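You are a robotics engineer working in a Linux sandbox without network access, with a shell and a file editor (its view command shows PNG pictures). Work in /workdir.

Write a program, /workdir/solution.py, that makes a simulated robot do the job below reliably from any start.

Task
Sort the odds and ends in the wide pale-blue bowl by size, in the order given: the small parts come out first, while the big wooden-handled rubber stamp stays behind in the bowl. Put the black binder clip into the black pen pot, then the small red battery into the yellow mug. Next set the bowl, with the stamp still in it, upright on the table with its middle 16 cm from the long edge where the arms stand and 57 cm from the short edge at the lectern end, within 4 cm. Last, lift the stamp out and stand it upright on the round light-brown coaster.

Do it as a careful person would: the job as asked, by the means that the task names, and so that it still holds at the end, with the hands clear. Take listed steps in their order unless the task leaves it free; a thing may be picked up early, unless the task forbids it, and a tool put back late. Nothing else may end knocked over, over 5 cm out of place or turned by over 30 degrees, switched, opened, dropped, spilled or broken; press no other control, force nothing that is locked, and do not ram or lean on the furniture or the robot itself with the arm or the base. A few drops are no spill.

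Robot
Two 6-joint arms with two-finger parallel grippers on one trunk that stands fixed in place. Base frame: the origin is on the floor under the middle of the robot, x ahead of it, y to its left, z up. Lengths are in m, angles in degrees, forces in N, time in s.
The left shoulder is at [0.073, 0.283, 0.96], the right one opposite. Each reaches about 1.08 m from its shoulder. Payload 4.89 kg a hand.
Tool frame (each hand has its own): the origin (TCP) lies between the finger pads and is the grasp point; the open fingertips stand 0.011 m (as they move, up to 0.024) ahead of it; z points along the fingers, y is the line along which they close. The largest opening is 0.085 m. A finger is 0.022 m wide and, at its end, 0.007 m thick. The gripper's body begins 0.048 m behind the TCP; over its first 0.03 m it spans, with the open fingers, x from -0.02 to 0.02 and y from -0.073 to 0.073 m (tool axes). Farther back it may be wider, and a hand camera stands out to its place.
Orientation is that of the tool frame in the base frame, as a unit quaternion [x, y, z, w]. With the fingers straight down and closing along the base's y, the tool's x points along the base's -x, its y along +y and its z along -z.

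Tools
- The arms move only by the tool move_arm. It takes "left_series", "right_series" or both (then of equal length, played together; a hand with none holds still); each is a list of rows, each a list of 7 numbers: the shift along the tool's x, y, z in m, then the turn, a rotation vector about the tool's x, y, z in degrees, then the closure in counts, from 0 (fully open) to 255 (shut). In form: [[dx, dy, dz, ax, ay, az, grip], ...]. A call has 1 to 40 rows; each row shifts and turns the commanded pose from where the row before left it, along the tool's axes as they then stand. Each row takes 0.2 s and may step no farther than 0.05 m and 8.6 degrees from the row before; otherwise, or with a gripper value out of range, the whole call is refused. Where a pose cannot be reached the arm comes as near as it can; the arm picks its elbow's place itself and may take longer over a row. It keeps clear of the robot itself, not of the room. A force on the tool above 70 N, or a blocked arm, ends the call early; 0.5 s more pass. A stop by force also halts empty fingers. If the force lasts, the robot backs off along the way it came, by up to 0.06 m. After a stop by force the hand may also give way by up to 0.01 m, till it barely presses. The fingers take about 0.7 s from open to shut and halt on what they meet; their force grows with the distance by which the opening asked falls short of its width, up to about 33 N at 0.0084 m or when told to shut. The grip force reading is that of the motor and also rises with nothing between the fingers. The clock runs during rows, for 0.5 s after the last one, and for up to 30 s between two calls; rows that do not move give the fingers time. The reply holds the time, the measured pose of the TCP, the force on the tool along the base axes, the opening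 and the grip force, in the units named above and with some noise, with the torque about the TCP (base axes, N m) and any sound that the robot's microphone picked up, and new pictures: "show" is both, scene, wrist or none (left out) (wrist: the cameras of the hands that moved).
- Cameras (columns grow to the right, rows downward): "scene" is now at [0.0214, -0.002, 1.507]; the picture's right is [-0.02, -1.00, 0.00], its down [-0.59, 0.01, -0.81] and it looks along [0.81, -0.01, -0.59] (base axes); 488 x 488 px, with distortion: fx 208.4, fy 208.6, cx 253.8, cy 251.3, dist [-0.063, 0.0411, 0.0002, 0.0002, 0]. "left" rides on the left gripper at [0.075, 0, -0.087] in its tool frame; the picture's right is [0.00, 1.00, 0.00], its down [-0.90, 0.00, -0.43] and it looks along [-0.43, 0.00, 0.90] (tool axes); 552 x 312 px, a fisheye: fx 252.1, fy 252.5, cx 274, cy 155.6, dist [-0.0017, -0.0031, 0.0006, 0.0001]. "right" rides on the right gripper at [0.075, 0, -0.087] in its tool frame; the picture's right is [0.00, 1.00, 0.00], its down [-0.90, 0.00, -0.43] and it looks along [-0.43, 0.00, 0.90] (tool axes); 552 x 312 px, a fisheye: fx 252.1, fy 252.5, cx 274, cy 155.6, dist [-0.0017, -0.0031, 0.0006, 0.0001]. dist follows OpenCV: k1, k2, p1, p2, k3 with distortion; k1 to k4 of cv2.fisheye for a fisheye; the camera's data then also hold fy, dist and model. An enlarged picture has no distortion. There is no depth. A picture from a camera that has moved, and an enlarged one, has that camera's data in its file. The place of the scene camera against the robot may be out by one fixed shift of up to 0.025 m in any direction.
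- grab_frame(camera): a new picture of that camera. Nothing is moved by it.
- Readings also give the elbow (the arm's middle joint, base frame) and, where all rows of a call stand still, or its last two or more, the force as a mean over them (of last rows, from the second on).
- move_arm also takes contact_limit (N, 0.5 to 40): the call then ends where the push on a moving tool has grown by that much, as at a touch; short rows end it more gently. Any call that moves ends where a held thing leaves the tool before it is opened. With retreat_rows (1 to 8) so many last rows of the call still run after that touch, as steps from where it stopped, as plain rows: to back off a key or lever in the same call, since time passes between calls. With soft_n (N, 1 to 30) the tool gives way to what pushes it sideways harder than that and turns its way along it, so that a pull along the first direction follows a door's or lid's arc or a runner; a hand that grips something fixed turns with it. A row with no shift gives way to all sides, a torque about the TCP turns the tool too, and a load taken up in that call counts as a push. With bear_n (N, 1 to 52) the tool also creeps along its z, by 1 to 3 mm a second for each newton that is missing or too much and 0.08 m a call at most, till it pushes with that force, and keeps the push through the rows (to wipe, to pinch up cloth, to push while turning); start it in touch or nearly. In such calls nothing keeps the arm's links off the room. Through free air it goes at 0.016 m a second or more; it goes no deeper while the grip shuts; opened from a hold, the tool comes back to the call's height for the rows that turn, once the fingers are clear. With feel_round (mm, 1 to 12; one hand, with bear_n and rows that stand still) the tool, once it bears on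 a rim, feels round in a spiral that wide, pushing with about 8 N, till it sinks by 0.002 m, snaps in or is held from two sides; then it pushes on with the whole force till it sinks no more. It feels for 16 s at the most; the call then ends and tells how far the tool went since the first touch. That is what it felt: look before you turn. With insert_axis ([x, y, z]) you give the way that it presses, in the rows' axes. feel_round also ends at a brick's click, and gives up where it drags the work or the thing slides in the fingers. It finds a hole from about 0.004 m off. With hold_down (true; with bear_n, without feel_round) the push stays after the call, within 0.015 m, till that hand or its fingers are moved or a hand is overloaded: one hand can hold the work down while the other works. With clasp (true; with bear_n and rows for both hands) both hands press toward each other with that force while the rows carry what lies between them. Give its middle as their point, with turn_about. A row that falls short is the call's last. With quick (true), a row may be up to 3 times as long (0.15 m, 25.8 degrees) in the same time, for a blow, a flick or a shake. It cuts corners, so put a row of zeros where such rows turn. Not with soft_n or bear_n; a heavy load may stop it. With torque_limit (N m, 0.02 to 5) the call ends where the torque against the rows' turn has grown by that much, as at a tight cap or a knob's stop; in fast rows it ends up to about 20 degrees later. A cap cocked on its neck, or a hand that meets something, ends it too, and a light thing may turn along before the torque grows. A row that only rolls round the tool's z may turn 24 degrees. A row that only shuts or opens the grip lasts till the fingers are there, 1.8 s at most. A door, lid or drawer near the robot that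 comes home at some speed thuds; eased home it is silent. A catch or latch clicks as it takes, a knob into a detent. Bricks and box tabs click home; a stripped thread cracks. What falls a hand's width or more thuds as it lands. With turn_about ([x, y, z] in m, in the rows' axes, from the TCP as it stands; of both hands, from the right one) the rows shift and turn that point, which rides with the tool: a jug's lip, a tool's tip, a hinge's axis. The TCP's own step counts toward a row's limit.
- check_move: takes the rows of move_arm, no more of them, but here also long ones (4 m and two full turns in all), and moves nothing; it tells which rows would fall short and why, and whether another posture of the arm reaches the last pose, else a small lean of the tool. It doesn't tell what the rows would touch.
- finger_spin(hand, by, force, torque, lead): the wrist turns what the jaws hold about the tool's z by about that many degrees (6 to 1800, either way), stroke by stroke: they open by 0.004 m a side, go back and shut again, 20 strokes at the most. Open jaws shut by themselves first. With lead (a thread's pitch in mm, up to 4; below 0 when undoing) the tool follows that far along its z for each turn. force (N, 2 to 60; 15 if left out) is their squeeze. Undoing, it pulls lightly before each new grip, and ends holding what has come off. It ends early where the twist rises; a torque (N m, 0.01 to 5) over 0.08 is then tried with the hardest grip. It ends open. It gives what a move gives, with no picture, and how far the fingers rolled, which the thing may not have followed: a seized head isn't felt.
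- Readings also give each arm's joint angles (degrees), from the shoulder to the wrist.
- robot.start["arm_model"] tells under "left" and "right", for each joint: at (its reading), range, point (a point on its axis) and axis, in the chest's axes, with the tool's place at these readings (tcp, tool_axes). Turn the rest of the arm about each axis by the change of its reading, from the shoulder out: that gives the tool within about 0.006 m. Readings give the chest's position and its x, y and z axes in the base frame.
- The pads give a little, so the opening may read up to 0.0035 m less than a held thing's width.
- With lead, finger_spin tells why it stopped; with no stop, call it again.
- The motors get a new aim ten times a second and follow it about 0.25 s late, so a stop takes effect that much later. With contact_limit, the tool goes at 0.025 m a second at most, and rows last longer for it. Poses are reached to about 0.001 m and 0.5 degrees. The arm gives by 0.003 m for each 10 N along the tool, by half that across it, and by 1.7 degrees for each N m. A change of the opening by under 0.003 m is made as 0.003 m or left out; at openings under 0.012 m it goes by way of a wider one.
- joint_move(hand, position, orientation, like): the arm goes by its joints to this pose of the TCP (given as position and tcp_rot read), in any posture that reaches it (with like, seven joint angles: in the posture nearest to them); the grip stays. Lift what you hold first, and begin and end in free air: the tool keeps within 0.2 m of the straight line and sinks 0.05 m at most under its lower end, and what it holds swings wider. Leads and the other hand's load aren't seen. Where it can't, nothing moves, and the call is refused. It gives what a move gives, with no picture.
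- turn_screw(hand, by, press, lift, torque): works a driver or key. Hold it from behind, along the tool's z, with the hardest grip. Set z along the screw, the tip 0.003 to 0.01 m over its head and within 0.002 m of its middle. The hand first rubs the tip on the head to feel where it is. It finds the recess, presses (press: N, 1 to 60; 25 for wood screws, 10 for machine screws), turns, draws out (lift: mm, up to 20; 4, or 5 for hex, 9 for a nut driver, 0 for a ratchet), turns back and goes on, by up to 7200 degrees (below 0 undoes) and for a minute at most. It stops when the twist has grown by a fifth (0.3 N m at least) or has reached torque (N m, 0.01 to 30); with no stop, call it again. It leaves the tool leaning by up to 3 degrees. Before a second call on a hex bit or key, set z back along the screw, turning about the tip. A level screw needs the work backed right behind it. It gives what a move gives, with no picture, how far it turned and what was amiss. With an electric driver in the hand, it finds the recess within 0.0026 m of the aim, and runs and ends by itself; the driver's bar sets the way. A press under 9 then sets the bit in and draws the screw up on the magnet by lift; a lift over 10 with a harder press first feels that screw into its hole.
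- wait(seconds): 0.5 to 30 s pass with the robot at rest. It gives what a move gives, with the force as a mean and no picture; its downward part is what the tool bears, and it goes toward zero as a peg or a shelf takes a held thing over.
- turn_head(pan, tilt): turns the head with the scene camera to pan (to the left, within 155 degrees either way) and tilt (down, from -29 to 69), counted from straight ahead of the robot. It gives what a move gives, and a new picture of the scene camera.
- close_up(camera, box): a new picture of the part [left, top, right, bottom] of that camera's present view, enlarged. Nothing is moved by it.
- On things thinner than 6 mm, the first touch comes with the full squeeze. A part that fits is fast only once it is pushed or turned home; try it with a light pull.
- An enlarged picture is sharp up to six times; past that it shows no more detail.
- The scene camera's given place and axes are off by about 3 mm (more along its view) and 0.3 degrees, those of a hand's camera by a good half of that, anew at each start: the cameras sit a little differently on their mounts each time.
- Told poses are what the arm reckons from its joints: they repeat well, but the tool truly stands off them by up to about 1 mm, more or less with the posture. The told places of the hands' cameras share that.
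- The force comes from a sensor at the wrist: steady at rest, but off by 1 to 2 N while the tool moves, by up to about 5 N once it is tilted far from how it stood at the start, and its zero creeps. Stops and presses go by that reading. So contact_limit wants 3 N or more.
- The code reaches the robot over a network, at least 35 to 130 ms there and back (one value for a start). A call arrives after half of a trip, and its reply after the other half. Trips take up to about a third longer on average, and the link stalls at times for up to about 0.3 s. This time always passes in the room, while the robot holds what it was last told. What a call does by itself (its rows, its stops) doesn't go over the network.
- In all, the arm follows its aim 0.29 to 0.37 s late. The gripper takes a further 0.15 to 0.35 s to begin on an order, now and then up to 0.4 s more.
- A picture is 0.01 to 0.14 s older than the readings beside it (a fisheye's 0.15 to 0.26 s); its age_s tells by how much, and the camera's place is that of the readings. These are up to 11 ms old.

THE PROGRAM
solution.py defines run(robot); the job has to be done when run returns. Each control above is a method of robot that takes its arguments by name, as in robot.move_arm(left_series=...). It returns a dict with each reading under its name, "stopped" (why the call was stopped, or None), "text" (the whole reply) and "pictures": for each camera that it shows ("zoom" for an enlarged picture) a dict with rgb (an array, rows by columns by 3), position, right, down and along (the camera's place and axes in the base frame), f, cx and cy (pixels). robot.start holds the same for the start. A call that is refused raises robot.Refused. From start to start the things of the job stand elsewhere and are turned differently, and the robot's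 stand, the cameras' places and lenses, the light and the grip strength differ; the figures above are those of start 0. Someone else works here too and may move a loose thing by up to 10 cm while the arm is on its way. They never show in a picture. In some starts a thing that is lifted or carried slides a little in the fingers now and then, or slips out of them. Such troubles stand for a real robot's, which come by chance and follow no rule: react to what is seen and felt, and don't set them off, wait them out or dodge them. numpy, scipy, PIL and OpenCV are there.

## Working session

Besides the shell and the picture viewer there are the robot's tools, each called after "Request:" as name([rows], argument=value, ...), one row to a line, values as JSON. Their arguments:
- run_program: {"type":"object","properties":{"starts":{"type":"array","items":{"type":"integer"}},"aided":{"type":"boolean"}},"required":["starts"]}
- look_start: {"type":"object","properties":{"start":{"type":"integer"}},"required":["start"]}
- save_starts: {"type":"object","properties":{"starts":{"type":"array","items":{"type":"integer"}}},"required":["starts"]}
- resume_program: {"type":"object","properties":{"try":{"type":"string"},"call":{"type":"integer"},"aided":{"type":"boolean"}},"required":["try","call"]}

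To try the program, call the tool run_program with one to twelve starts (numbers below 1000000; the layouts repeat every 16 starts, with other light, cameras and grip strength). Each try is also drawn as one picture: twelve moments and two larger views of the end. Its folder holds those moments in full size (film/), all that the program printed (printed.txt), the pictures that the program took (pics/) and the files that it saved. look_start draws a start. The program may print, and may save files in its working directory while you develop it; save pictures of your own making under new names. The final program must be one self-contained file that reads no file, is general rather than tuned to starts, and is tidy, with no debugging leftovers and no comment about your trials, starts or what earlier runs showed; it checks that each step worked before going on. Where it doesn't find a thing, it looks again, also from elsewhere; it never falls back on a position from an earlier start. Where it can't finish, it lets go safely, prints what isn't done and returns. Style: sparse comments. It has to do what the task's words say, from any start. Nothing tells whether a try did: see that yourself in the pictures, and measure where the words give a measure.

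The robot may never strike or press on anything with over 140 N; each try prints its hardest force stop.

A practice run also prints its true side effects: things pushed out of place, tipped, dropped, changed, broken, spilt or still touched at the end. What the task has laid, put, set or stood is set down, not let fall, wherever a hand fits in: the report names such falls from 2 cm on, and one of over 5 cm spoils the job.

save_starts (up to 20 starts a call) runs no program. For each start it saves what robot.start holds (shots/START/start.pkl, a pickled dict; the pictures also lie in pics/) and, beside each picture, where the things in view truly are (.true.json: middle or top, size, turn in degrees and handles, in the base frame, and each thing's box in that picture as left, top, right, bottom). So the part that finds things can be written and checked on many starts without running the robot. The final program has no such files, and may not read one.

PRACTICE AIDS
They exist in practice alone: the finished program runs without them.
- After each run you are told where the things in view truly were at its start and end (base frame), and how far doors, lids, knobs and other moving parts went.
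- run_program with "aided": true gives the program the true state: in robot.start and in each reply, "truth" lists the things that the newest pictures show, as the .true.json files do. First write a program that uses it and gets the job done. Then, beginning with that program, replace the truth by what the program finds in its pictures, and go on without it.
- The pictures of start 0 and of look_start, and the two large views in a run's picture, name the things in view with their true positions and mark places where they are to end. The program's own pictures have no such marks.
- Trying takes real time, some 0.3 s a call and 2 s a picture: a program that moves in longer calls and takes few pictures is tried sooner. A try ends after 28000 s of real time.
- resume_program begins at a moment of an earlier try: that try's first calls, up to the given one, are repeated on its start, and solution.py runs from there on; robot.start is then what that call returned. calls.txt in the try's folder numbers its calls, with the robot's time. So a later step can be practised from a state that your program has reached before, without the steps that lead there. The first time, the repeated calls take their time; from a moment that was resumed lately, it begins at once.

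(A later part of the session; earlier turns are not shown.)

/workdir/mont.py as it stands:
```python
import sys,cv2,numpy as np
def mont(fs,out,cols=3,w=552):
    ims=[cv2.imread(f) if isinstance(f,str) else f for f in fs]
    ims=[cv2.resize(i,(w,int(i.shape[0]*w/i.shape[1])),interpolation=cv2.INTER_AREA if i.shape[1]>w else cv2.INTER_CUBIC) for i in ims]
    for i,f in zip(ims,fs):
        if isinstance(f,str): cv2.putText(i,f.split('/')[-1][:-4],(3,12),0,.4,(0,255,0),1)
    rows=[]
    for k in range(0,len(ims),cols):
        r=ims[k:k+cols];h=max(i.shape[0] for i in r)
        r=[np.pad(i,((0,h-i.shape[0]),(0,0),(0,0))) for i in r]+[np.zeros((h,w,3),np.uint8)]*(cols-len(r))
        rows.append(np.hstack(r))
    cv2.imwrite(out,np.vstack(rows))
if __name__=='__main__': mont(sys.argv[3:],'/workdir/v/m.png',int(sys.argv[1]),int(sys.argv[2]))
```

```bash
cd /workdir; ./build.sh dev_log; cat src/b_geom.py src/c_vision.py
```

```text
1770 solution.py
# ---------------------------------------------------------------- geometry

def norm(v):
    return np.linalg.norm(v, axis=-1)


def unit(v):
    return v / np.maximum(norm(v), 1e-9)[..., None]


def dot(a, b):
    return (a * b).sum(-1)


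def turn(axis, degrees):
    return Rotation.from_rotvec(np.radians(degrees)[..., None] * axis).as_matrix()


def heading(degrees):
    a = np.radians(degrees)
    return np.stack([np.cos(a), np.sin(a), 0 * a], -1)


def angle(a, b):
    return np.degrees(np.arccos(np.clip(dot(unit(a), unit(b)), -1, 1)))


def grid(*values):
    return [g.ravel().astype(float) for g in np.meshgrid(*values, indexing="ij")]


def frame(z, y):
    z = unit(z)
    y = unit(y - z * dot(y, z)[..., None])
    return np.stack([np.cross(y, z), y, z], -1)


def swing(a, b):
    return turn(unit(np.cross(a, b)), angle(a, b))


def leaning(lean, toward):
    """Direction of the fingers when the hand leans back toward that heading."""
    a = np.radians(lean)[..., None]
    return -np.sin(a) * heading(toward) - np.cos(a) * Z


def apply(pose, points):
    return pose.p[..., None, :] + points @ np.swapaxes(pose.R, -1, -2)


def compose(a, b):
    return Pose(a.p + (a.R @ b.p[..., None])[..., 0], a.R @ b.R)


def inverse(a):
    back = np.swapaxes(a.R, -1, -2)
    return Pose(-(back @ a.p[..., None])[..., 0], back)


def shifted(pose, by):
    return Pose(pose.p + by, pose.R)


def pick_out(poses, i):
    return Pose(poses.p[i], poses.R[i])


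def on_table(xy, height=0.0):
    return np.array([xy[0], xy[1], TABLE_Z + height])


def balls_of(boxes):
    balls = []
    for middle, half, radius in boxes:
        axes = [np.linspace(-h, h, 1 + int(np.ceil(2 * h / max(6, radius)))) for h in half]
        balls += [[*np.add(middle, c), radius] for c in itertools.product(*axes)]
    return np.array(balls) * MM


def ring(radius, z, n):
    return radius * heading(np.arange(n) * 360 / n) + z * Z


def thing_balls(name):
    if name in SOLID:
        return balls_of(SOLID[name])
    shape = ROUND[name]
    rings = [ring(shape.foot + (shape.radius - shape.foot) * k - 0.003, 0.003 + k * (shape.height - 0.006), 32)
             for k in (0, 0.5, 1)]
    return np.column_stack([np.vstack(rings), np.full(96, 0.003)])


def link_angle(gap):
    return np.arccos((gap / 2 / MM - 5.6) / 57.5)


def tip_depth(gap):
    return (57.5 * np.sin(link_angle(gap)) - 33) * MM


def hand_balls(gap):
    """The gripper with its linkage and camera as balls (x, y, z, radius) in the tool frame."""
    g, tip, a = gap / 2 / MM, tip_depth(gap) / MM, link_angle(gap) - np.radians(57.3)
    knuckle = np.array([30.6 + 31.8 * np.cos(a), -83.5 + 31.8 * np.sin(a)])
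    joint, heel = np.array([g + 7.6, tip - 44.5]), np.array([g + 25.6, tip - 51])
    boxes = [((0, g + 3.5, tip - 18.7), (7.5, 0, 15.2), 3.5), ((0, g + 10, tip - 25), (4, 0, 15), 3.5)]
    for start, end, n, half in ((heel, knuckle, 8, 7), (joint, heel, 3, 7), (joint, (13.2, -77.5), 8, 12)):
        boxes += [((0, *c), (half if k else 7, 0, 0), 6.1) for k, c in enumerate(np.linspace(start, end, n))]
    finger = balls_of(boxes)
    body = balls_of([((0, 0, -64), (0, 14, 0), 16), ((0, 0, -85), (0, 40, 0), 16), ((0, 0, -165), (0, 0, 28), 40),
                     ((-44, 0, -104), (0, 7, 9), 13), ((82, 0, -102), (0, 4, 0), 24), ((55, 0, -117), (8, 0, 0), 14)])
    return np.vstack([finger, finger * [1, -1, 1, 1], body])


def placed(pose, balls):
    return np.column_stack([apply(pose, balls[:, :3]), balls[:, 3]])


def with_load(gap, name, held):
    return np.vstack([hand_balls(gap), placed(held, thing_balls(name))])


def lowest(pose, balls):
    return (apply(pose, balls[:, :3])[..., 2] - balls[:, 3]).min(-1)


def box_distance(points, middle, half, radius):
    return (norm(np.maximum(np.abs(points / MM - middle) - half, 0)) - radius) * MM


def distance_to(name, pose, points):
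    local = (points - pose.p) @ pose.R
    if name in SOLID:
        return np.min([box_distance(local, *box) for box in SOLID[name]], 0)
    shape = ROUND[name]
    r, z = norm(local[..., :2]), local[..., 2]
    if name == "coaster":
        return np.hypot(np.maximum(r - shape.radius, 0), np.maximum(z - shape.height, 0))
    half = (shape.radius - shape.inner) / 2
    out, up = shape.radius - shape.foot, shape.height - half
    r = r - (shape.foot - half)
    k = np.clip((r * out + z * up) / (out * out + up * up), 0, 1)
    wall = np.hypot(r - k * out, z - k * up) - half
    return np.minimum(wall, box_distance(local, *HANDLE)) if name == "mug" else wall


def clearance(poses, balls, things):
    points = apply(poses, balls[:, :3])
    gaps = np.full(points.shape[:-1], 0.1)
    radii = np.broadcast_to(balls[:, 3], gaps.shape)
    for name, pose in things.items():
        near = norm(points - pose.p) < 0.17
        gaps[near] = np.minimum(gaps[near], distance_to(name, pose, points[near]) - radii[near])
    return gaps.min(-1)


Posture = namedtuple("Posture", "slack roll wrist")


def posture(hand, poses):
    """Reach to spare (m; below zero out of reach), the last joint's angle and points on the wrist's housings."""
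    side = SIDE[hand]
    base = np.array([0.06, 0.42 * side, 0.96])
    x, z = poses.R[..., 0], poses.R[..., 2]
    centre = poses.p - 0.242 * z
    d = centre - base
    azimuth = np.degrees(np.arctan2(d[..., 1], d[..., 0]) + side * np.arcsin(0.134 / np.maximum(norm(d[..., :2]), 0.2)))
    across = heading(azimuth + 90)
    link = unit(np.cross(z, across))
    inner = centre - 0.1 * link
    outer = inner + side * 0.134 * across
    stretch = norm(outer - base)
    roll = np.degrees(np.arctan2(dot(np.cross(-link, x), z), dot(-link, x)))
    slack = np.min([0.812 - stretch, stretch - 0.25, (168 - np.abs(roll)) * MM,
                    (62 - np.abs(angle(z, across) - 90)) * MM], 0)
    wrist = np.stack([centre, inner, (inner + outer) / 2, outer, inner - 0.02 * link, poses.p - 0.19 * z], -2)
    return Posture(slack, roll, wrist)


def wrist_height(hand, poses):
    return posture(hand, poses).wrist[..., 2].min(-1) - 0.055 - TABLE_Z


def wrist_clearance(hand, poses, things):
    points = posture(hand, poses).wrist
    gaps = [distance_to(name, pose, points).min(-1) - 0.055 for name, pose in things.items()]
    return np.min(gaps + [wrist_height(hand, poses)], 0)


def between(hand, a, b, steps):
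    """Poses on the way from a to b; the hand rolls the way that its last joint allows."""
    k = np.asarray(steps, float)[:, None]
    p, z = a.p + k * (b.p - a.p), unit(a.R[:, 2] + k * (b.R[:, 2] - a.R[:, 2]))
    R = swing(a.R[:, 2], z) @ a.R
    carried = swing(a.R[:, 2], b.R[:, 2]) @ a.R
    twist = np.degrees(np.arctan2(carried[:, 1] @ b.R[:, 0], carried[:, 0] @ b.R[:, 0]))
    twist += 360 * np.round((posture(hand, b).roll - posture(hand, a).roll - twist) / 360)
    return Pose(p, R @ turn(Z, k[:, 0] * twist))


def route(hand, corners, step=0.01, degrees=4.0):
    parts = []
    for a, b in zip(corners, corners[1:]):
        probe = between(hand, a, b, np.linspace(0, 1, 25)).R
        swept = np.degrees(Rotation.from_matrix(np.swapaxes(probe[:-1], 1, 2) @ probe[1:]).magnitude().max()) * 24
        n = int(np.ceil(max(norm(b.p - a.p) / step, swept / degrees, 1)))
        parts.append(between(hand, a, b, np.arange(1, n + 1) / n))
    return Pose(np.vstack([w.p for w in parts]), np.vstack([w.R for w in parts]))
# ---------------------------------------------------------------- pictures

def ramp(x, zero, one):
    return np.clip((x - zero) / (one - zero), 0, 1)


def speckle(rgb):
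    """Fine texture, as of cork; the medians leave out edges."""
    blue = cv2.GaussianBlur(rgb[..., 2], (0, 0), 1.0).astype(np.uint8)
    plain = cv2.medianBlur(blue, 9)
    return cv2.blur(cv2.medianBlur(cv2.absdiff(blue, plain), 9).astype(np.float32), (5, 5)) / (plain + np.float32(20))


def colour_maps(rgb):
    r, g, b = np.moveaxis(cv2.GaussianBlur(rgb, (0, 0), 1.2) + 4, -1, 0)
    light, redness, warmth = (r + g + b) / 3, np.log(r / g), np.log(g / b)
    tan = ramp(g - b, 12, 26)
    cork = tan * ramp(warmth, 0.95, 0.65) * ramp(redness, 0.55, 0.35)
    dark = ramp(light, 175, 110) * ramp(redness, 0.3, 0.13)
    return {"floor": tan, "top": 1 - tan, "cork": cork, "wood": cork * ramp(speckle(rgb), 0.026, 0.013),
            "red": ramp(redness, 0.35, 0.65) * ramp(r, 45, 75),
            "yellow": ramp(warmth, 0.45, 0.8) * ramp(redness, 0.5, 0.3) * ramp(g, 35, 60),
            "blue": ramp(light, 60, 110) * ramp(r - b, 26, 2),
            "pale": ramp(light, 85, 135) * ramp(r - b, 50, 26),
            "dark": dark, "black": dark * (0.6 + 0.4 * ramp(light, 105, 70))}


def edge_map(rgb):
    """Thin edges as vectors at twice their angle, so that clutter cancels when it is blurred."""
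    image = np.log(cv2.GaussianBlur(rgb, (0, 0), 1.2) + 25)
    dx, dy = cv2.Sobel(image, -1, 1, 0, scale=1 / 8), cv2.Sobel(image, -1, 0, 1, scale=1 / 8)
    cos, sin = (dx * dx - dy * dy).mean(-1), (2 * dx * dy).mean(-1)
    power = np.hypot(cos, sin) + 1e-12
    normal = np.arctan2(sin, cos) / 2
    nx, ny = np.cos(normal), np.sin(normal)
    v, u = np.indices(power.shape, np.float32)
    crest = np.all([power >= cv2.remap(power, u + k * nx, v + k * ny, cv2.INTER_LINEAR) for k in (-1, 1)], 0)
    weight = crest * np.tanh(np.maximum(np.sqrt(power) - 0.003, 0) / 0.025) / np.maximum(np.abs(nx), np.abs(ny))
    return np.dstack([cos, sin]) * (-weight / power)[..., None]


class Picture:
    """An enlarged, and so undistorted, picture."""

    def __init__(self, data):
        self.position, self.f = np.array(data["position"], float), data["f"]
        self.lens = np.array([[self.f, 0, data["cx"]], [0, self.f, data["cy"]], [0, 0, 1]]) @ np.array(
            [data["right"], data["down"], data["along"]])
        self.hand = self.tool = None
        self.rgb = data["rgb"].astype(np.float32)
        self.colours, self.edges, self.blurred = colour_maps(self.rgb), edge_map(self.rgb), {}
        self.free = np.ones(self.rgb.shape[:2], np.float32)

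    def project(self, points):
        h = ((points - self.position) @ self.lens.T).astype(np.float32)
        return h[..., :2] / np.maximum(h[..., 2:], 0.01)

    def shows(self, points):
        pixels = self.project(points)
        return ((pixels > 0) & (pixels < self.free.shape[::-1])).all(-1)

    def limited(self, free):
        other = copy.copy(self)
        other.free, other.blurred = self.free * free, {}
        return other

    def masked(self, points, keep=False):
        """A copy in which what lies within the outline of these points is left out, or is all that is kept."""
        inside = np.zeros_like(self.free)
        cv2.fillConvexPoly(inside, cv2.convexHull(np.clip(self.project(points), -9999, 9999).astype(np.int32)), 1)
        return self.limited(inside if keep else 1 - inside)

    def behind(self, balls, margin=0.0):
        """A copy in which what these balls hide is left out."""
        free = np.ones_like(self.free)
        for ball in balls:
            u, v, depth = self.lens @ (ball[:3] - self.position)
            if depth > 0.02:
                radius = self.f * (ball[3] + margin) * norm(ball[:3] - self.position) / depth ** 2
                cv2.circle(free, (int(u / depth), int(v / depth)), int(radius), 0, -1)
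        return self.limited(free)

    def sample(self, kind, sigma, u, v):
        """Values of the blurred edges or of a colour at these pixels, and how free the view is there."""
        sigma = 2 ** (round(2 * np.log2(np.clip(sigma, 1, 32))) / 2)
        if (kind, sigma) not in self.blurred:
            if kind == "edges":
                field = cv2.GaussianBlur(self.edges * self.free[..., None], (0, 0), sigma) * np.float32(sigma * 2.5)
                field /= np.maximum(norm(field), 1)[..., None]
            else:
                field = cv2.GaussianBlur(self.colours[kind], (0, 0), sigma) * self.free
            self.blurred[kind, sigma] = np.dstack([field, self.free])
        return np.moveaxis(cv2.remap(self.blurred[kind, sigma], u, v, cv2.INTER_LINEAR), -1, 0)


# ---------------------------------------------------------------- what the things look like

Lines = namedtuple("Lines", "at along left right kind")
Patch = namedtuple("Patch", "colour at normal")
# For full marks, the needed share of a thing's outline has to be in view, and plenty of its colour has to show.
Looks = namedtuple("Looks", "lines patches needed plenty", defaults=[0.5, 1.0])
SMOOTH, RIDGE, GROOVE, WIRE = range(4)


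def strokes(starts, ends, left, right, kinds, step):
    counts = np.round(norm(ends - starts) / step + 0.3).astype(int)
    i = np.repeat(np.arange(len(counts)), counts)
    k = (np.arange(len(i)) - (np.cumsum(counts) - counts)[i] + 0.5) / counts[i]
    return Lines(starts[i] + k[:, None] * (ends - starts)[i], unit(ends - starts)[i], left[i], right[i], kinds[i])


def loft(section, profile, colours, step, axes=np.eye(3)):
    """A solid of scaled copies of the section, at the (scale, height) steps of the profile; all in mm."""
    section = np.array(section, float)
    rings = np.array([np.column_stack([section * scale, np.full(len(section), z)]) for scale, z in profile]) @ axes * MM
    ahead = np.roll(rings, -1, 1)
    normal = unit(np.cross(unit(ahead[1:] - rings[:-1]), unit(rings[1:] - ahead[:-1])))
    middle = (rings[1:] + rings[:-1] + ahead[1:] + ahead[:-1]) / 4
    joins = [(rings[1:-1], ahead[1:-1], normal[:-1], normal[1:], middle[1:] - middle[:-1]),
             (rings[:-1], rings[1:], np.roll(normal, 1, 1), normal, middle - np.roll(middle, 1, 1))]
    starts, ends, left, right, across = (np.vstack([a.reshape(-1, 3) for a in both]) for both in zip(*joins))
    bend = angle(left, right)
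    kinds = np.where(bend < 35, SMOOTH, np.where(dot(left, across) < 0, RIDGE, GROOVE))
    keep = (bend > 1) & ((kinds != SMOOTH) | (dot(left, across) < 0))
    patches = []
    for band, colour in enumerate(colours):
        if colour:
            low, high = (rings[band] + ahead[band]) / 2, (rings[band + 1] + ahead[band + 1]) / 2
            spots = strokes(low, high, normal[band], normal[band], np.zeros(len(low)), 2 * step * MM)
            patches.append(Patch(colour, spots.at, spots.left))
    return Looks(strokes(starts[keep], ends[keep], left[keep], right[keep], kinds[keep], step * MM), patches)


def wire(points, step):
    p = np.array(points) * MM
    return Looks(strokes(p[:-1], p[1:], 0 * p, 0 * p, np.full(len(p), WIRE), step * MM), [])


def joined(*parts):
    patches = [patch for part in parts for patch in part.patches]
    merged = [Patch(colour, *(np.vstack(a) for a in zip(*(p[1:] for p in patches if p.colour == colour))))
              for colour in sorted({p.colour for p in patches})]
    return Looks(Lines(*(np.concatenate(a) for a in zip(*(part.lines for part in parts)))), merged)


def circle(n):
    return ring(1, 0, n)[:, :2]


LOOP = np.array([(11.4, 9.5, 0), (5.3, 14.5, 0), (6.3, 35.5, 0), (3, 39.3, 0)])  # one half of the clip's
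EDGES = np.array([(0, -0.7, 0), (0, 0, 0), (0.5, 0, 0)])  # of the table, from its near corner at the lectern end


def table_corner():
    edges = wire(EDGES / MM, 8).lines
    inward, up = np.cross(edges.along, Z), np.tile(Z, (len(edges.at), 1))
    return Looks(edges, [Patch("top", edges.at + 0.012 * inward, up), Patch("floor", edges.at - 0.025 * inward, up)])


LOOKS = {
    "table": table_corner(),
    "bowl": joined(loft(circle(48), [(0, 0), (69, 0), (86, 63.5), (76.5, 33.75), (67, 4), (0, 4)],
                        [None, "blue", "blue"], 11)),
    "pot": joined(loft(circle(32), [(38.4, 94), (38.4, 90), (40.7, 90), (40.7, 98), (38.4, 98), (38.4, 94)],
                       [None, None, "dark"], 8),
                  loft(circle(32), [(0, 0), (41, 0), (41, 10.5), (38.7, 10.5), (38.7, 4), (0, 4)],
                       [None, "dark", None, None, "dark"], 8)),
    "mug": joined(loft(circle(32), [(0, 0), (39, 0), (39.2, 95), (35.3, 95), (35.2, 75), (34.5, 6), (0, 6)],
                       [None, "yellow", None, "pale"], 8)),
    "coaster": joined(loft(circle(32), [(0, 0), (50, 0), (50, 6), (0, 6)], [None, None, "cork"], 10)),
    "glass": joined(loft(circle(32), [(0, 0), (29, 0), (31.5, 120), (0, 120)], [], 6)),
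    "tall glass": joined(loft(circle(32), [(0, 0), (29, 0), (31.5, 150), (0, 150)], [], 6)),
    "stamp": joined(loft([(30.6, -14.6), (30.6, 14.6), (-30.6, 14.6), (-30.6, -14.6)],
                         [(0, 0), (0.93, 0), (1, 3.3), (1, 16.7), (0, 16.7)], ["red", "red", "wood", "wood"], 3),
                    loft(circle(16), [(8.9, 17), (7, 34), (15.5, 57), (14.7, 69), (5.5, 77), (0, 77)],
                         ["wood"] * 5, 4)),
    "battery": joined(loft(circle(16), [(0, -24.5), (6.9, -24.5), (6.9, 13), (6.9, 23.3), (0, 23.3)],
                           [None, "red"], 2, np.array([Z, X, Y]))),
    "clip": joined(loft([(-10.5, -8.1), (4.8, -6.5), (10, -0.7), (10, 0.7), (4.8, 6.5), (-10.5, 8.1)],
                        [(0, -15.8), (1, -15.8), (1, 15.8), (0, 15.8)], ["black"] * 3, 2, np.array([Y, Z, X])),
                   wire([*LOOP, *LOOP[::-1] * [-1, 1, 1]], 2))._replace(needed=0.8, plenty=0.7),
}
```

Request:
run_program(starts=[118,122,112,113], aided=true)

```text
start 118: the program ran to its end; ended at 247 s after 106 calls; force stops 0; side effects: none; picture: runs/028_start118/film.png
truly, at the start (base frame, m): binder clip middle [0.85, 0.088, 0.762], turned -1.0 degrees; pen pot middle [0.92, 0.419, 0.799], turned 22.0 degrees; rechargeable cell middle [0.841, 0.034, 0.761], turned 0.0 degrees; mug middle [0.634, -0.315, 0.797], turned -11.0 degrees; rinsing bowl middle [0.85, 0.05, 0.783], turned 0.0 degrees; meeting table top [0.94, -0.192, 0.75], turned 0.0 degrees; rubber stamp middle [0.881, 0.045, 0.792], turned 0.0 degrees; coaster middle [1.021, 0.105, 0.753], turned -41.0 degrees; water glass middle [0.71, 0.48, 0.81], turned 0.0 degrees
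truly, at the end (base frame, m): binder clip middle [0.916, 0.428, 0.762], turned 8.0 degrees; pen pot middle [0.92, 0.419, 0.799], turned 22.0 degrees; rechargeable cell middle [0.627, -0.319, 0.764], turned 140.0 degrees; mug middle [0.633, -0.315, 0.797], turned -11.0 degrees; rinsing bowl middle [0.744, 0.262, 0.783], turned -3.0 degrees; meeting table top [0.94, -0.192, 0.75], turned 0.0 degrees; rubber stamp middle [1.02, 0.106, 0.794], turned 20.0 degrees; coaster middle [1.02, 0.105, 0.753], turned -42.0 degrees; water glass middle [0.71, 0.48, 0.81], turned 0.0 degrees
truly, parts that move: phone stopwatch key slides from 0 (shut) to 1 (open) mm: -0 at the start, -0 to -0 on the way, -0 at the end; speech length dial turns from 0 (shut) to 180 (open) degrees: 0 at the start, 0 to 0 on the way, 0 at the end; timer power switch slides from 0 (shut) to 12 (open) mm: 0 at the start, 0 to 0 on the way, 0 at the end; start and stop key slides from 0 (shut) to 2 (open) mm: -0 at the start, -0 to -0 on the way, -0 at the end; reset key slides from 0 (shut) to 2 (open) mm: -0 at the start, -0 to -0 on the way, -0 at the end
All done.

start 122: the program ran to its end; ended at 244 s after 105 calls; force stops 0; side effects: none; picture: runs/028_start122/film.png
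truly, at the start (base frame, m): binder clip middle [0.8, 0.088, 0.762], turned -1.0 degrees; pen pot middle [0.871, 0.413, 0.799], turned -19.0 degrees; rechargeable cell middle [0.791, 0.034, 0.761], turned 0.0 degrees; mug middle [0.654, -0.33, 0.797], turned 77.0 degrees; rinsing bowl middle [0.8, 0.05, 0.783], turned 0.0 degrees; meeting table top [0.89, -0.192, 0.75], turned 0.0 degrees; rubber stamp middle [0.831, 0.045, 0.792], turned 0.0 degrees; coaster middle [0.966, 0.086, 0.753], turned 0.0 degrees
truly, at the end (base frame, m): binder clip middle [0.867, 0.419, 0.762], turned 30.0 degrees; pen pot middle [0.871, 0.413, 0.799], turned -19.0 degrees; rechargeable cell middle [0.643, -0.348, 0.764], turned -30.0 degrees; mug middle [0.654, -0.33, 0.797], turned 77.0 degrees; rinsing bowl middle [0.692, 0.261, 0.783], turned -2.0 degrees; meeting table top [0.89, -0.192, 0.75], turned 0.0 degrees; rubber stamp middle [0.966, 0.086, 0.794], turned 1.0 degrees; coaster middle [0.966, 0.086, 0.753], turned 0.0 degrees; water glass middle [0.66, 0.48, 0.81], turned 0.0 degrees; agenda middle [0.66, 0.632, 0.75], its own corners [[0.562, 0.549, 0.751], [0.771, 0.567, 0.75], [0.758, 0.715, 0.75], [0.549, 0.697, 0.75]], 100% lying open
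truly, parts that move: phone stopwatch key slides from 0 (shut) to 1 (open) mm: -0 at the start, -0 to -0 on the way, -0 at the end; speech length dial turns from 0 (shut) to 180 (open) degrees: 0 at the start, 0 to 0 on the way, 0 at the end; start and stop key slides from 0 (shut) to 2 (open) mm: -0 at the start, -0 to -0 on the way, -0 at the end; reset key slides from 0 (shut) to 2 (open) mm: -0 at the start, -0 to -0 on the way, -0 at the end; timer power switch slides from 0 (shut) to 12 (open) mm: 0 at the start, 0 to 0 on the way, 0 at the end
All done.

start 112: the program ran to its end; ended at 257 s after 105 calls; force stops 0; side effects: none; picture: runs/028_start112/film.png
truly, at the start (base frame, m): binder clip middle [0.85, 0.038, 0.762], turned -1.0 degrees; pen pot middle [0.936, 0.173, 0.799], turned -68.0 degrees; rechargeable cell middle [0.841, -0.016, 0.761], turned 0.0 degrees; mug middle [0.743, -0.335, 0.797], turned -32.0 degrees; rinsing bowl middle [0.85, 0.0, 0.783], turned 0.0 degrees; meeting table top [0.94, -0.243, 0.75], turned 0.0 degrees; rubber stamp middle [0.881, -0.005, 0.792], turned 0.0 degrees; coaster middle [1.028, 0.041, 0.753], turned -114.0 degrees; water glass middle [0.71, 0.43, 0.81], turned 0.0 degrees
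truly, at the end (base frame, m): binder clip middle [0.931, 0.179, 0.762], turned 47.0 degrees; pen pot middle [0.936, 0.173, 0.799], turned -68.0 degrees; mug middle [0.743, -0.335, 0.797], turned -32.0 degrees; rinsing bowl middle [0.741, 0.214, 0.783], turned -1.0 degrees; meeting table top [0.94, -0.243, 0.75], turned 0.0 degrees; rubber stamp middle [1.03, 0.04, 0.794], turned 99.0 degrees; coaster middle [1.028, 0.041, 0.753], turned -114.0 degrees; water glass middle [0.71, 0.43, 0.81], turned 0.0 degrees
truly, parts that move: phone stopwatch key slides from 0 (shut) to 1 (open) mm: -0 at the start, -0 to -0 on the way, -0 at the end; speech length dial turns from 0 (shut) to 180 (open) degrees: 0 at the start, 0 to 0 on the way, 0 at the end; start and stop key slides from 0 (shut) to 2 (open) mm: -0 at the start, -0 to -0 on the way, -0 at the end; timer power switch slides from 0 (shut) to 12 (open) mm: 0 at the start, 0 to 0 on the way, 0 at the end
All done.

start 113: the program ran to its end; ended at 254 s after 105 calls; force stops 0; side effects: none; picture: runs/028_start113/film.png
truly, at the start (base frame, m): binder clip middle [0.85, 0.038, 0.762], turned -1.0 degrees; pen pot middle [0.936, 0.223, 0.799], turned -140.0 degrees; rechargeable cell middle [0.841, -0.016, 0.761], turned 0.0 degrees; mug middle [0.777, -0.301, 0.797], turned -142.0 degrees; rinsing bowl middle [0.85, 0.0, 0.783], turned 0.0 degrees; meeting table top [0.94, -0.243, 0.75], turned 0.0 degrees; rubber stamp middle [0.881, -0.005, 0.792], turned 0.0 degrees; coaster middle [1.032, 0.036, 0.753], turned 173.0 degrees
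truly, at the end (base frame, m): binder clip middle [0.931, 0.23, 0.762], turned 40.0 degrees; pen pot middle [0.936, 0.223, 0.799], turned -140.0 degrees; mug middle [0.777, -0.301, 0.797], turned -142.0 degrees; rinsing bowl middle [0.739, 0.215, 0.783], turned 2.0 degrees; meeting table top [0.94, -0.243, 0.75], turned 0.0 degrees; rubber stamp middle [1.029, 0.037, 0.794], turned 109.0 degrees; coaster middle [1.032, 0.036, 0.753], turned 173.0 degrees; water glass middle [0.71, 0.43, 0.81], turned 0.0 degrees
truly, parts that move: phone stopwatch key slides from 0 (shut) to 1 (open) mm: -0 at the start, -0 to -0 on the way, -0 at the end; speech length dial turns from 0 (shut) to 180 (open) degrees: 0 at the start, 0 to 0 on the way, 0 at the end; start and stop key slides from 0 (shut) to 2 (open) mm: -0 at the start, -0 to -0 on the way, -0 at the end; timer power switch slides from 0 (shut) to 12 (open) mm: 0 at the start, 0 to 0 on the way, 0 at the end
All done.
```

```bash
cd /workdir; cat > solution.py <<'E'
import numpy as np
def run(robot):
    s = robot.start
    print(s['text'][:900])
    robot.close_up(camera='left', box=[126, 12, 426, 312])
E
ls runs/027_start122/pics | grep zoom.png | wc -l; python mont.py 7 236 $(ls runs/027_start122/pics/*_zoom.png | tail -n +8 | head -49); cp v/m.png v/m122.png; python mont.py 7 236 $(ls runs/027_start112/pics/*_zoom.png | tail -n +8| head -42); cp v/m.png v/m112.png
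```

```text
45
```

View /workdir/v/m122.png

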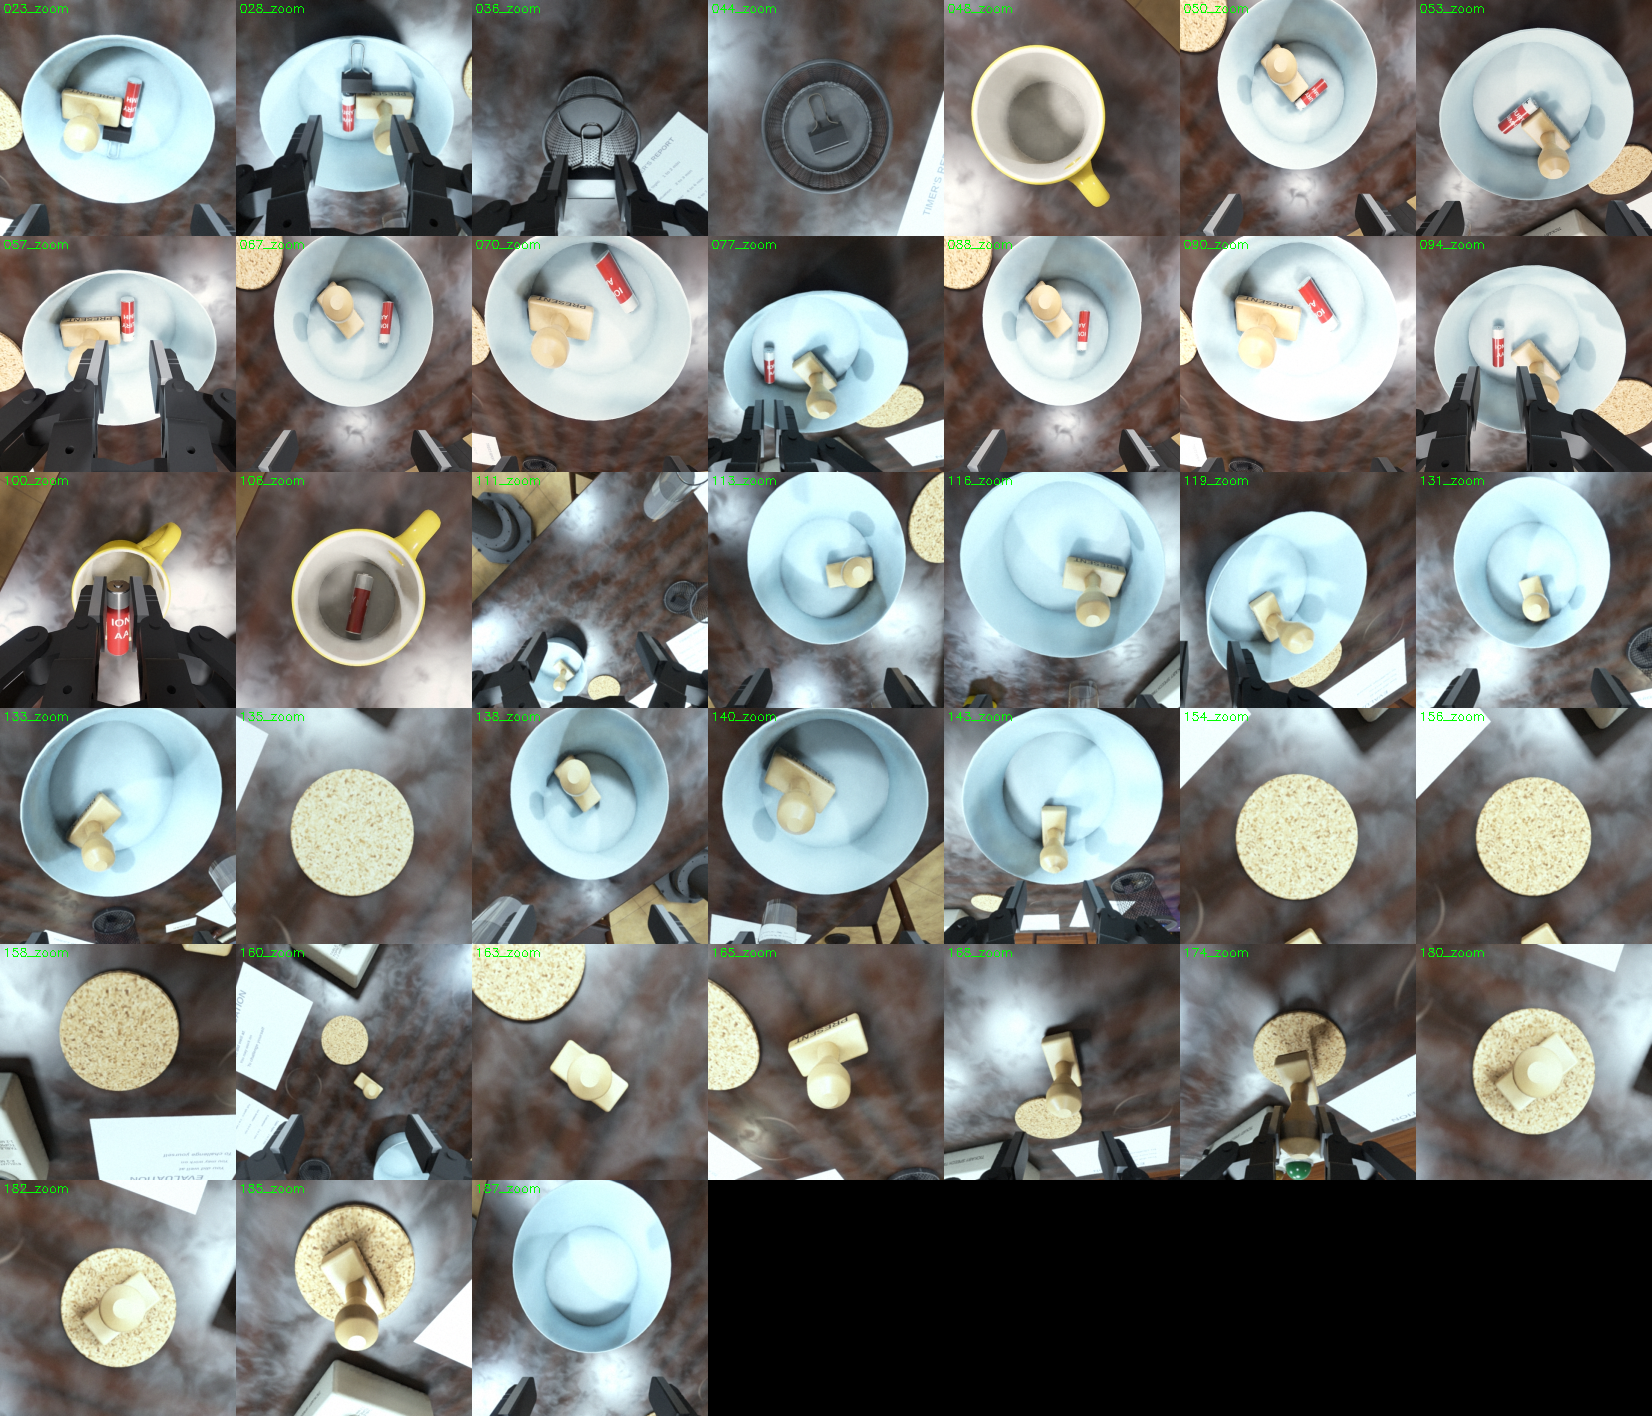

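View /workdir/v/m112.png

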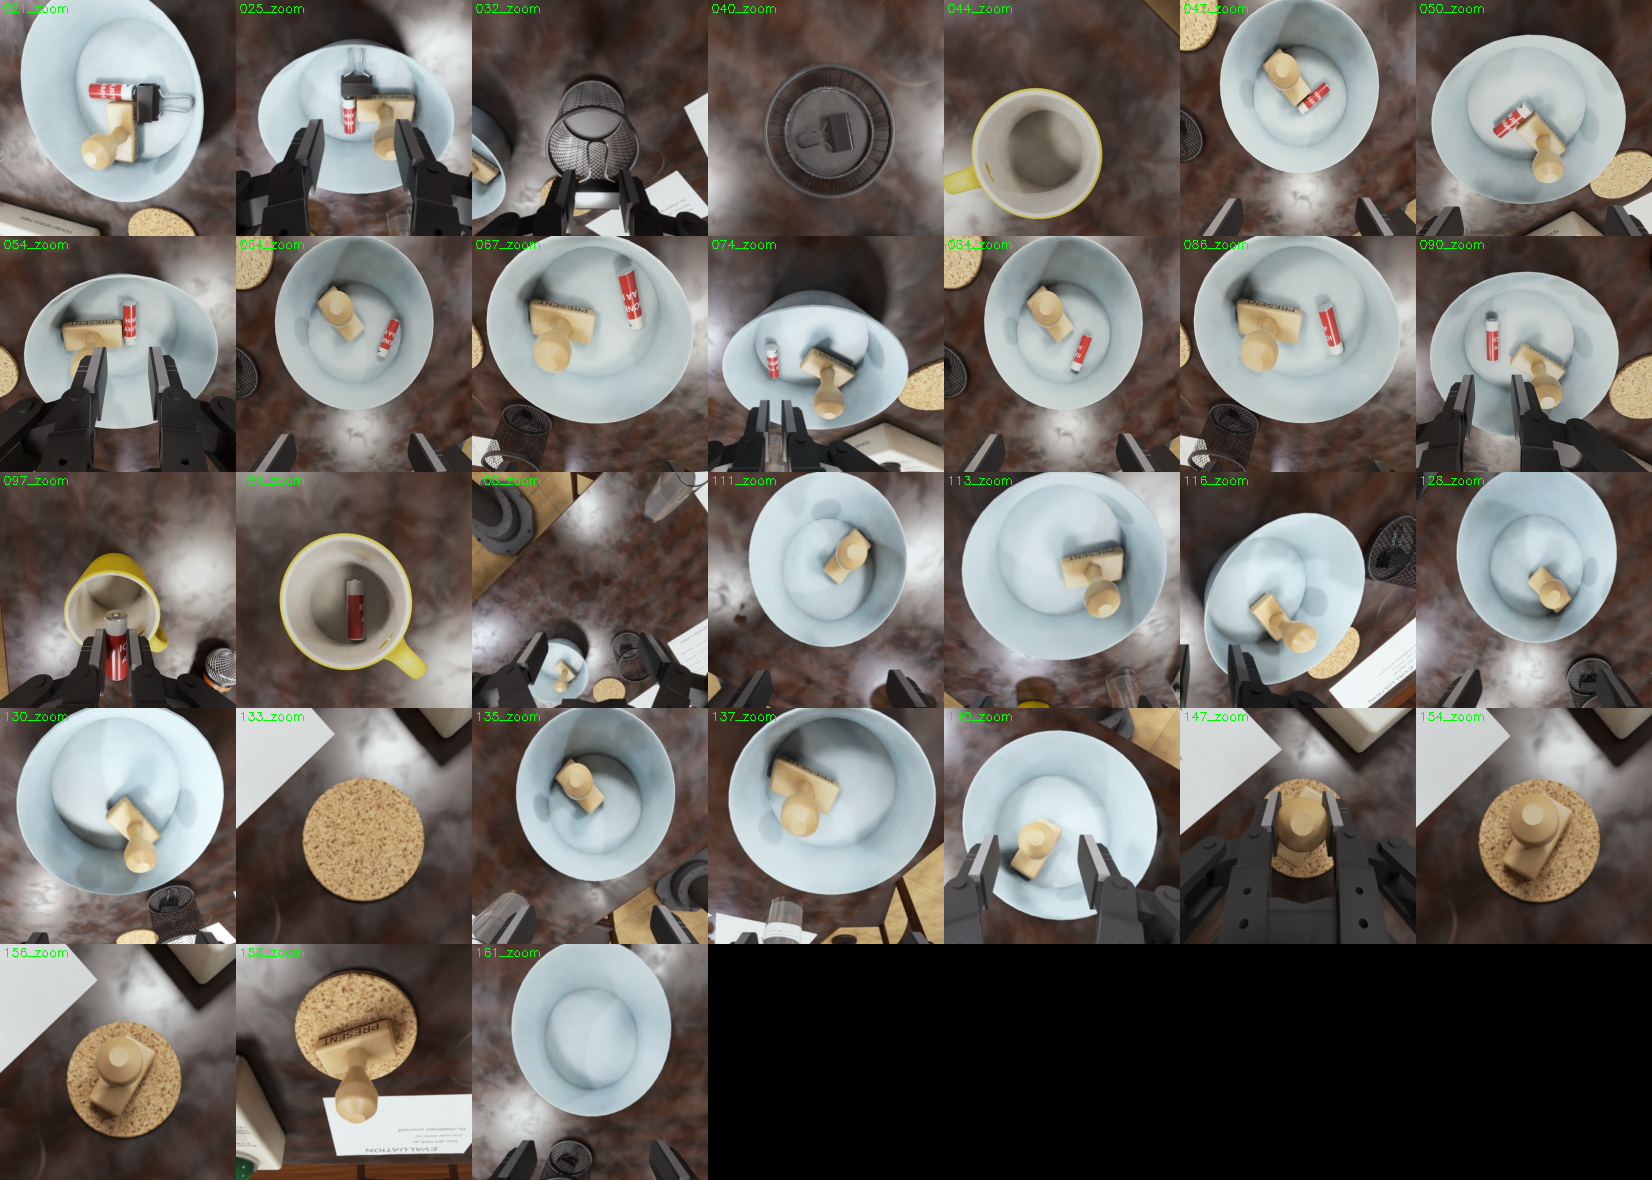

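Request:
resume_program(try="runs/027_start118", call=100, aided=true)

```text
start 118: the program ran to its end; ended at 239 s after 1 calls; force stops 0; side effects: stamp is still touched; picture: runs/029_start118/film.png
truly, at the start (base frame, m): binder clip middle [0.85, 0.088, 0.762], turned -1.0 degrees; pen pot middle [0.92, 0.419, 0.799], turned 22.0 degrees; rechargeable cell middle [0.841, 0.034, 0.761], turned 0.0 degrees; mug middle [0.634, -0.315, 0.797], turned -11.0 degrees; rinsing bowl middle [0.85, 0.05, 0.783], turned 0.0 degrees; meeting table top [0.94, -0.192, 0.75], turned 0.0 degrees; rubber stamp middle [0.881, 0.045, 0.792], turned 0.0 degrees; coaster middle [1.021, 0.105, 0.753], turned -41.0 degrees; water glass middle [0.71, 0.48, 0.81], turned 0.0 degrees
truly, at the end (base frame, m): binder clip middle [0.914, 0.419, 0.762], turned 57.0 degrees; pen pot middle [0.92, 0.419, 0.799], turned 22.0 degrees; rechargeable cell middle [0.617, -0.304, 0.764], turned -30.0 degrees; mug middle [0.634, -0.315, 0.797], turned -11.0 degrees; rinsing bowl middle [0.744, 0.261, 0.783], turned -4.0 degrees; meeting table top [0.94, -0.192, 0.75], turned 0.0 degrees; rubber stamp middle [0.776, 0.255, 0.844], turned 0.0 degrees; coaster middle [1.021, 0.105, 0.753], turned -41.0 degrees; water glass middle [0.71, 0.48, 0.81], turned 0.0 degrees; sugar sachet middle [0.865, 0.575, 0.752], turned -35.0 degrees; timing report middle [1.12, 0.385, 0.75], its own corners [[1.22, 0.304, 0.75], [1.23, 0.451, 0.75], [1.02, 0.466, 0.75], [1.01, 0.319, 0.75]], 100% lying open; agenda middle [0.71, 0.632, 0.75], its own corners [[0.612, 0.549, 0.751], [0.821, 0.567, 0.75], [0.808, 0.715, 0.75], [0.599, 0.697, 0.75]], 100% lying open; evaluation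 form middle [1.18, 0.16, 0.75], its own corners [[1.102, 0.262, 0.75], [1.11, 0.052, 0.75], [1.258, 0.058, 0.751], [1.25, 0.268, 0.751]], 100% lying open; speech length dial middle [1.09, -0.052, 0.814], turned to 0.0 degrees (shut 0.0, open 180.0)
truly, parts that move: speech length dial turns from 0 (shut) to 180 (open) degrees: 0 at the start, 0 to 0 on the way, 0 at the end
t: 238.8
left_position: [0.7742, 0.256, 0.8934]
left_tcp_rot: [0.374, 0.882, -0.111, 0.265]
left_ft_force: [-1.2, 1.6, -1.5]
left_ft_torque: [-0.26, -0.21, -0.06]
left_finger_gap: 0.0296
left_finger_force: 20.1
left_joint angles: [-6.1, 32.2, 0.0, 99.8, 154.1, 64.4, -47.0]
left_elbow: [0.2859, 0.4371, 1.3199]
right_position: [0.4198, -0.4992, 1.1008]
right_tcp_rot: [0.003, 1.0, -0.002, -0.001]
right_ft_force: [1.9, 0.5, -0.6]
right_ft_torque: [-0.06, 0.26, -0.01]
right_finger_gap: 0.0851
right_finger_force: 0.2
right_joint angles: [-33.6, -20.4, 0.0, 112.7, 92.3, 90.2, -33.3]
right_elbow: [-0.06, -0.332, 1.358]
left joints allow a turn about the tool's z of: [120.0, -220.0]
chest position: [-0.0, -0.0001, 0.96]
chest axes: [[1.0, 0.0, 0.0], [0.0, 1.0, 0.0], [0.0, 0.0, 1.0]]
head pan, tilt: [0.0, 42.0]
```

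```bash
cd /workdir; ls runs/029_start118/pics; cat data.py; R=runs/027_start; python mont.py 7 236 $(ls ${R}113/pics/*_zoom.png | tail -n +8| head -35) $(ls ${R}121/pics/*_zoom.png | tail -n +8| head -35); cp v/m.png v/m113.png; ls -d runs/02[3458]_* | wc -l
```

```text
129_zoom.json
129_zoom.png
import pickle,glob,cv2,numpy as np
def load(run):
    out=[]
    with open(f'{run}/log.pkl','rb') as f:
        while True:
            try: out.append(pickle.load(f))
            except EOFError: break
    return out
def pic(rec,c=None):
    p=dict(rec['pics'][c] if c else list(rec['pics'].values())[0]); p['rgb']=cv2.imdecode(p.pop('png'),1); return p
RUNS=sorted(glob.glob('/workdir/runs/00[678]_start*'),key=lambda r:int(r.split('start')[1]))
def tagged(L,tag): return [r for r in L[1:] if r['pics'] and r['tag']==tag and r['call'] in('close_up','grab_frame','turn_head')]
30
```

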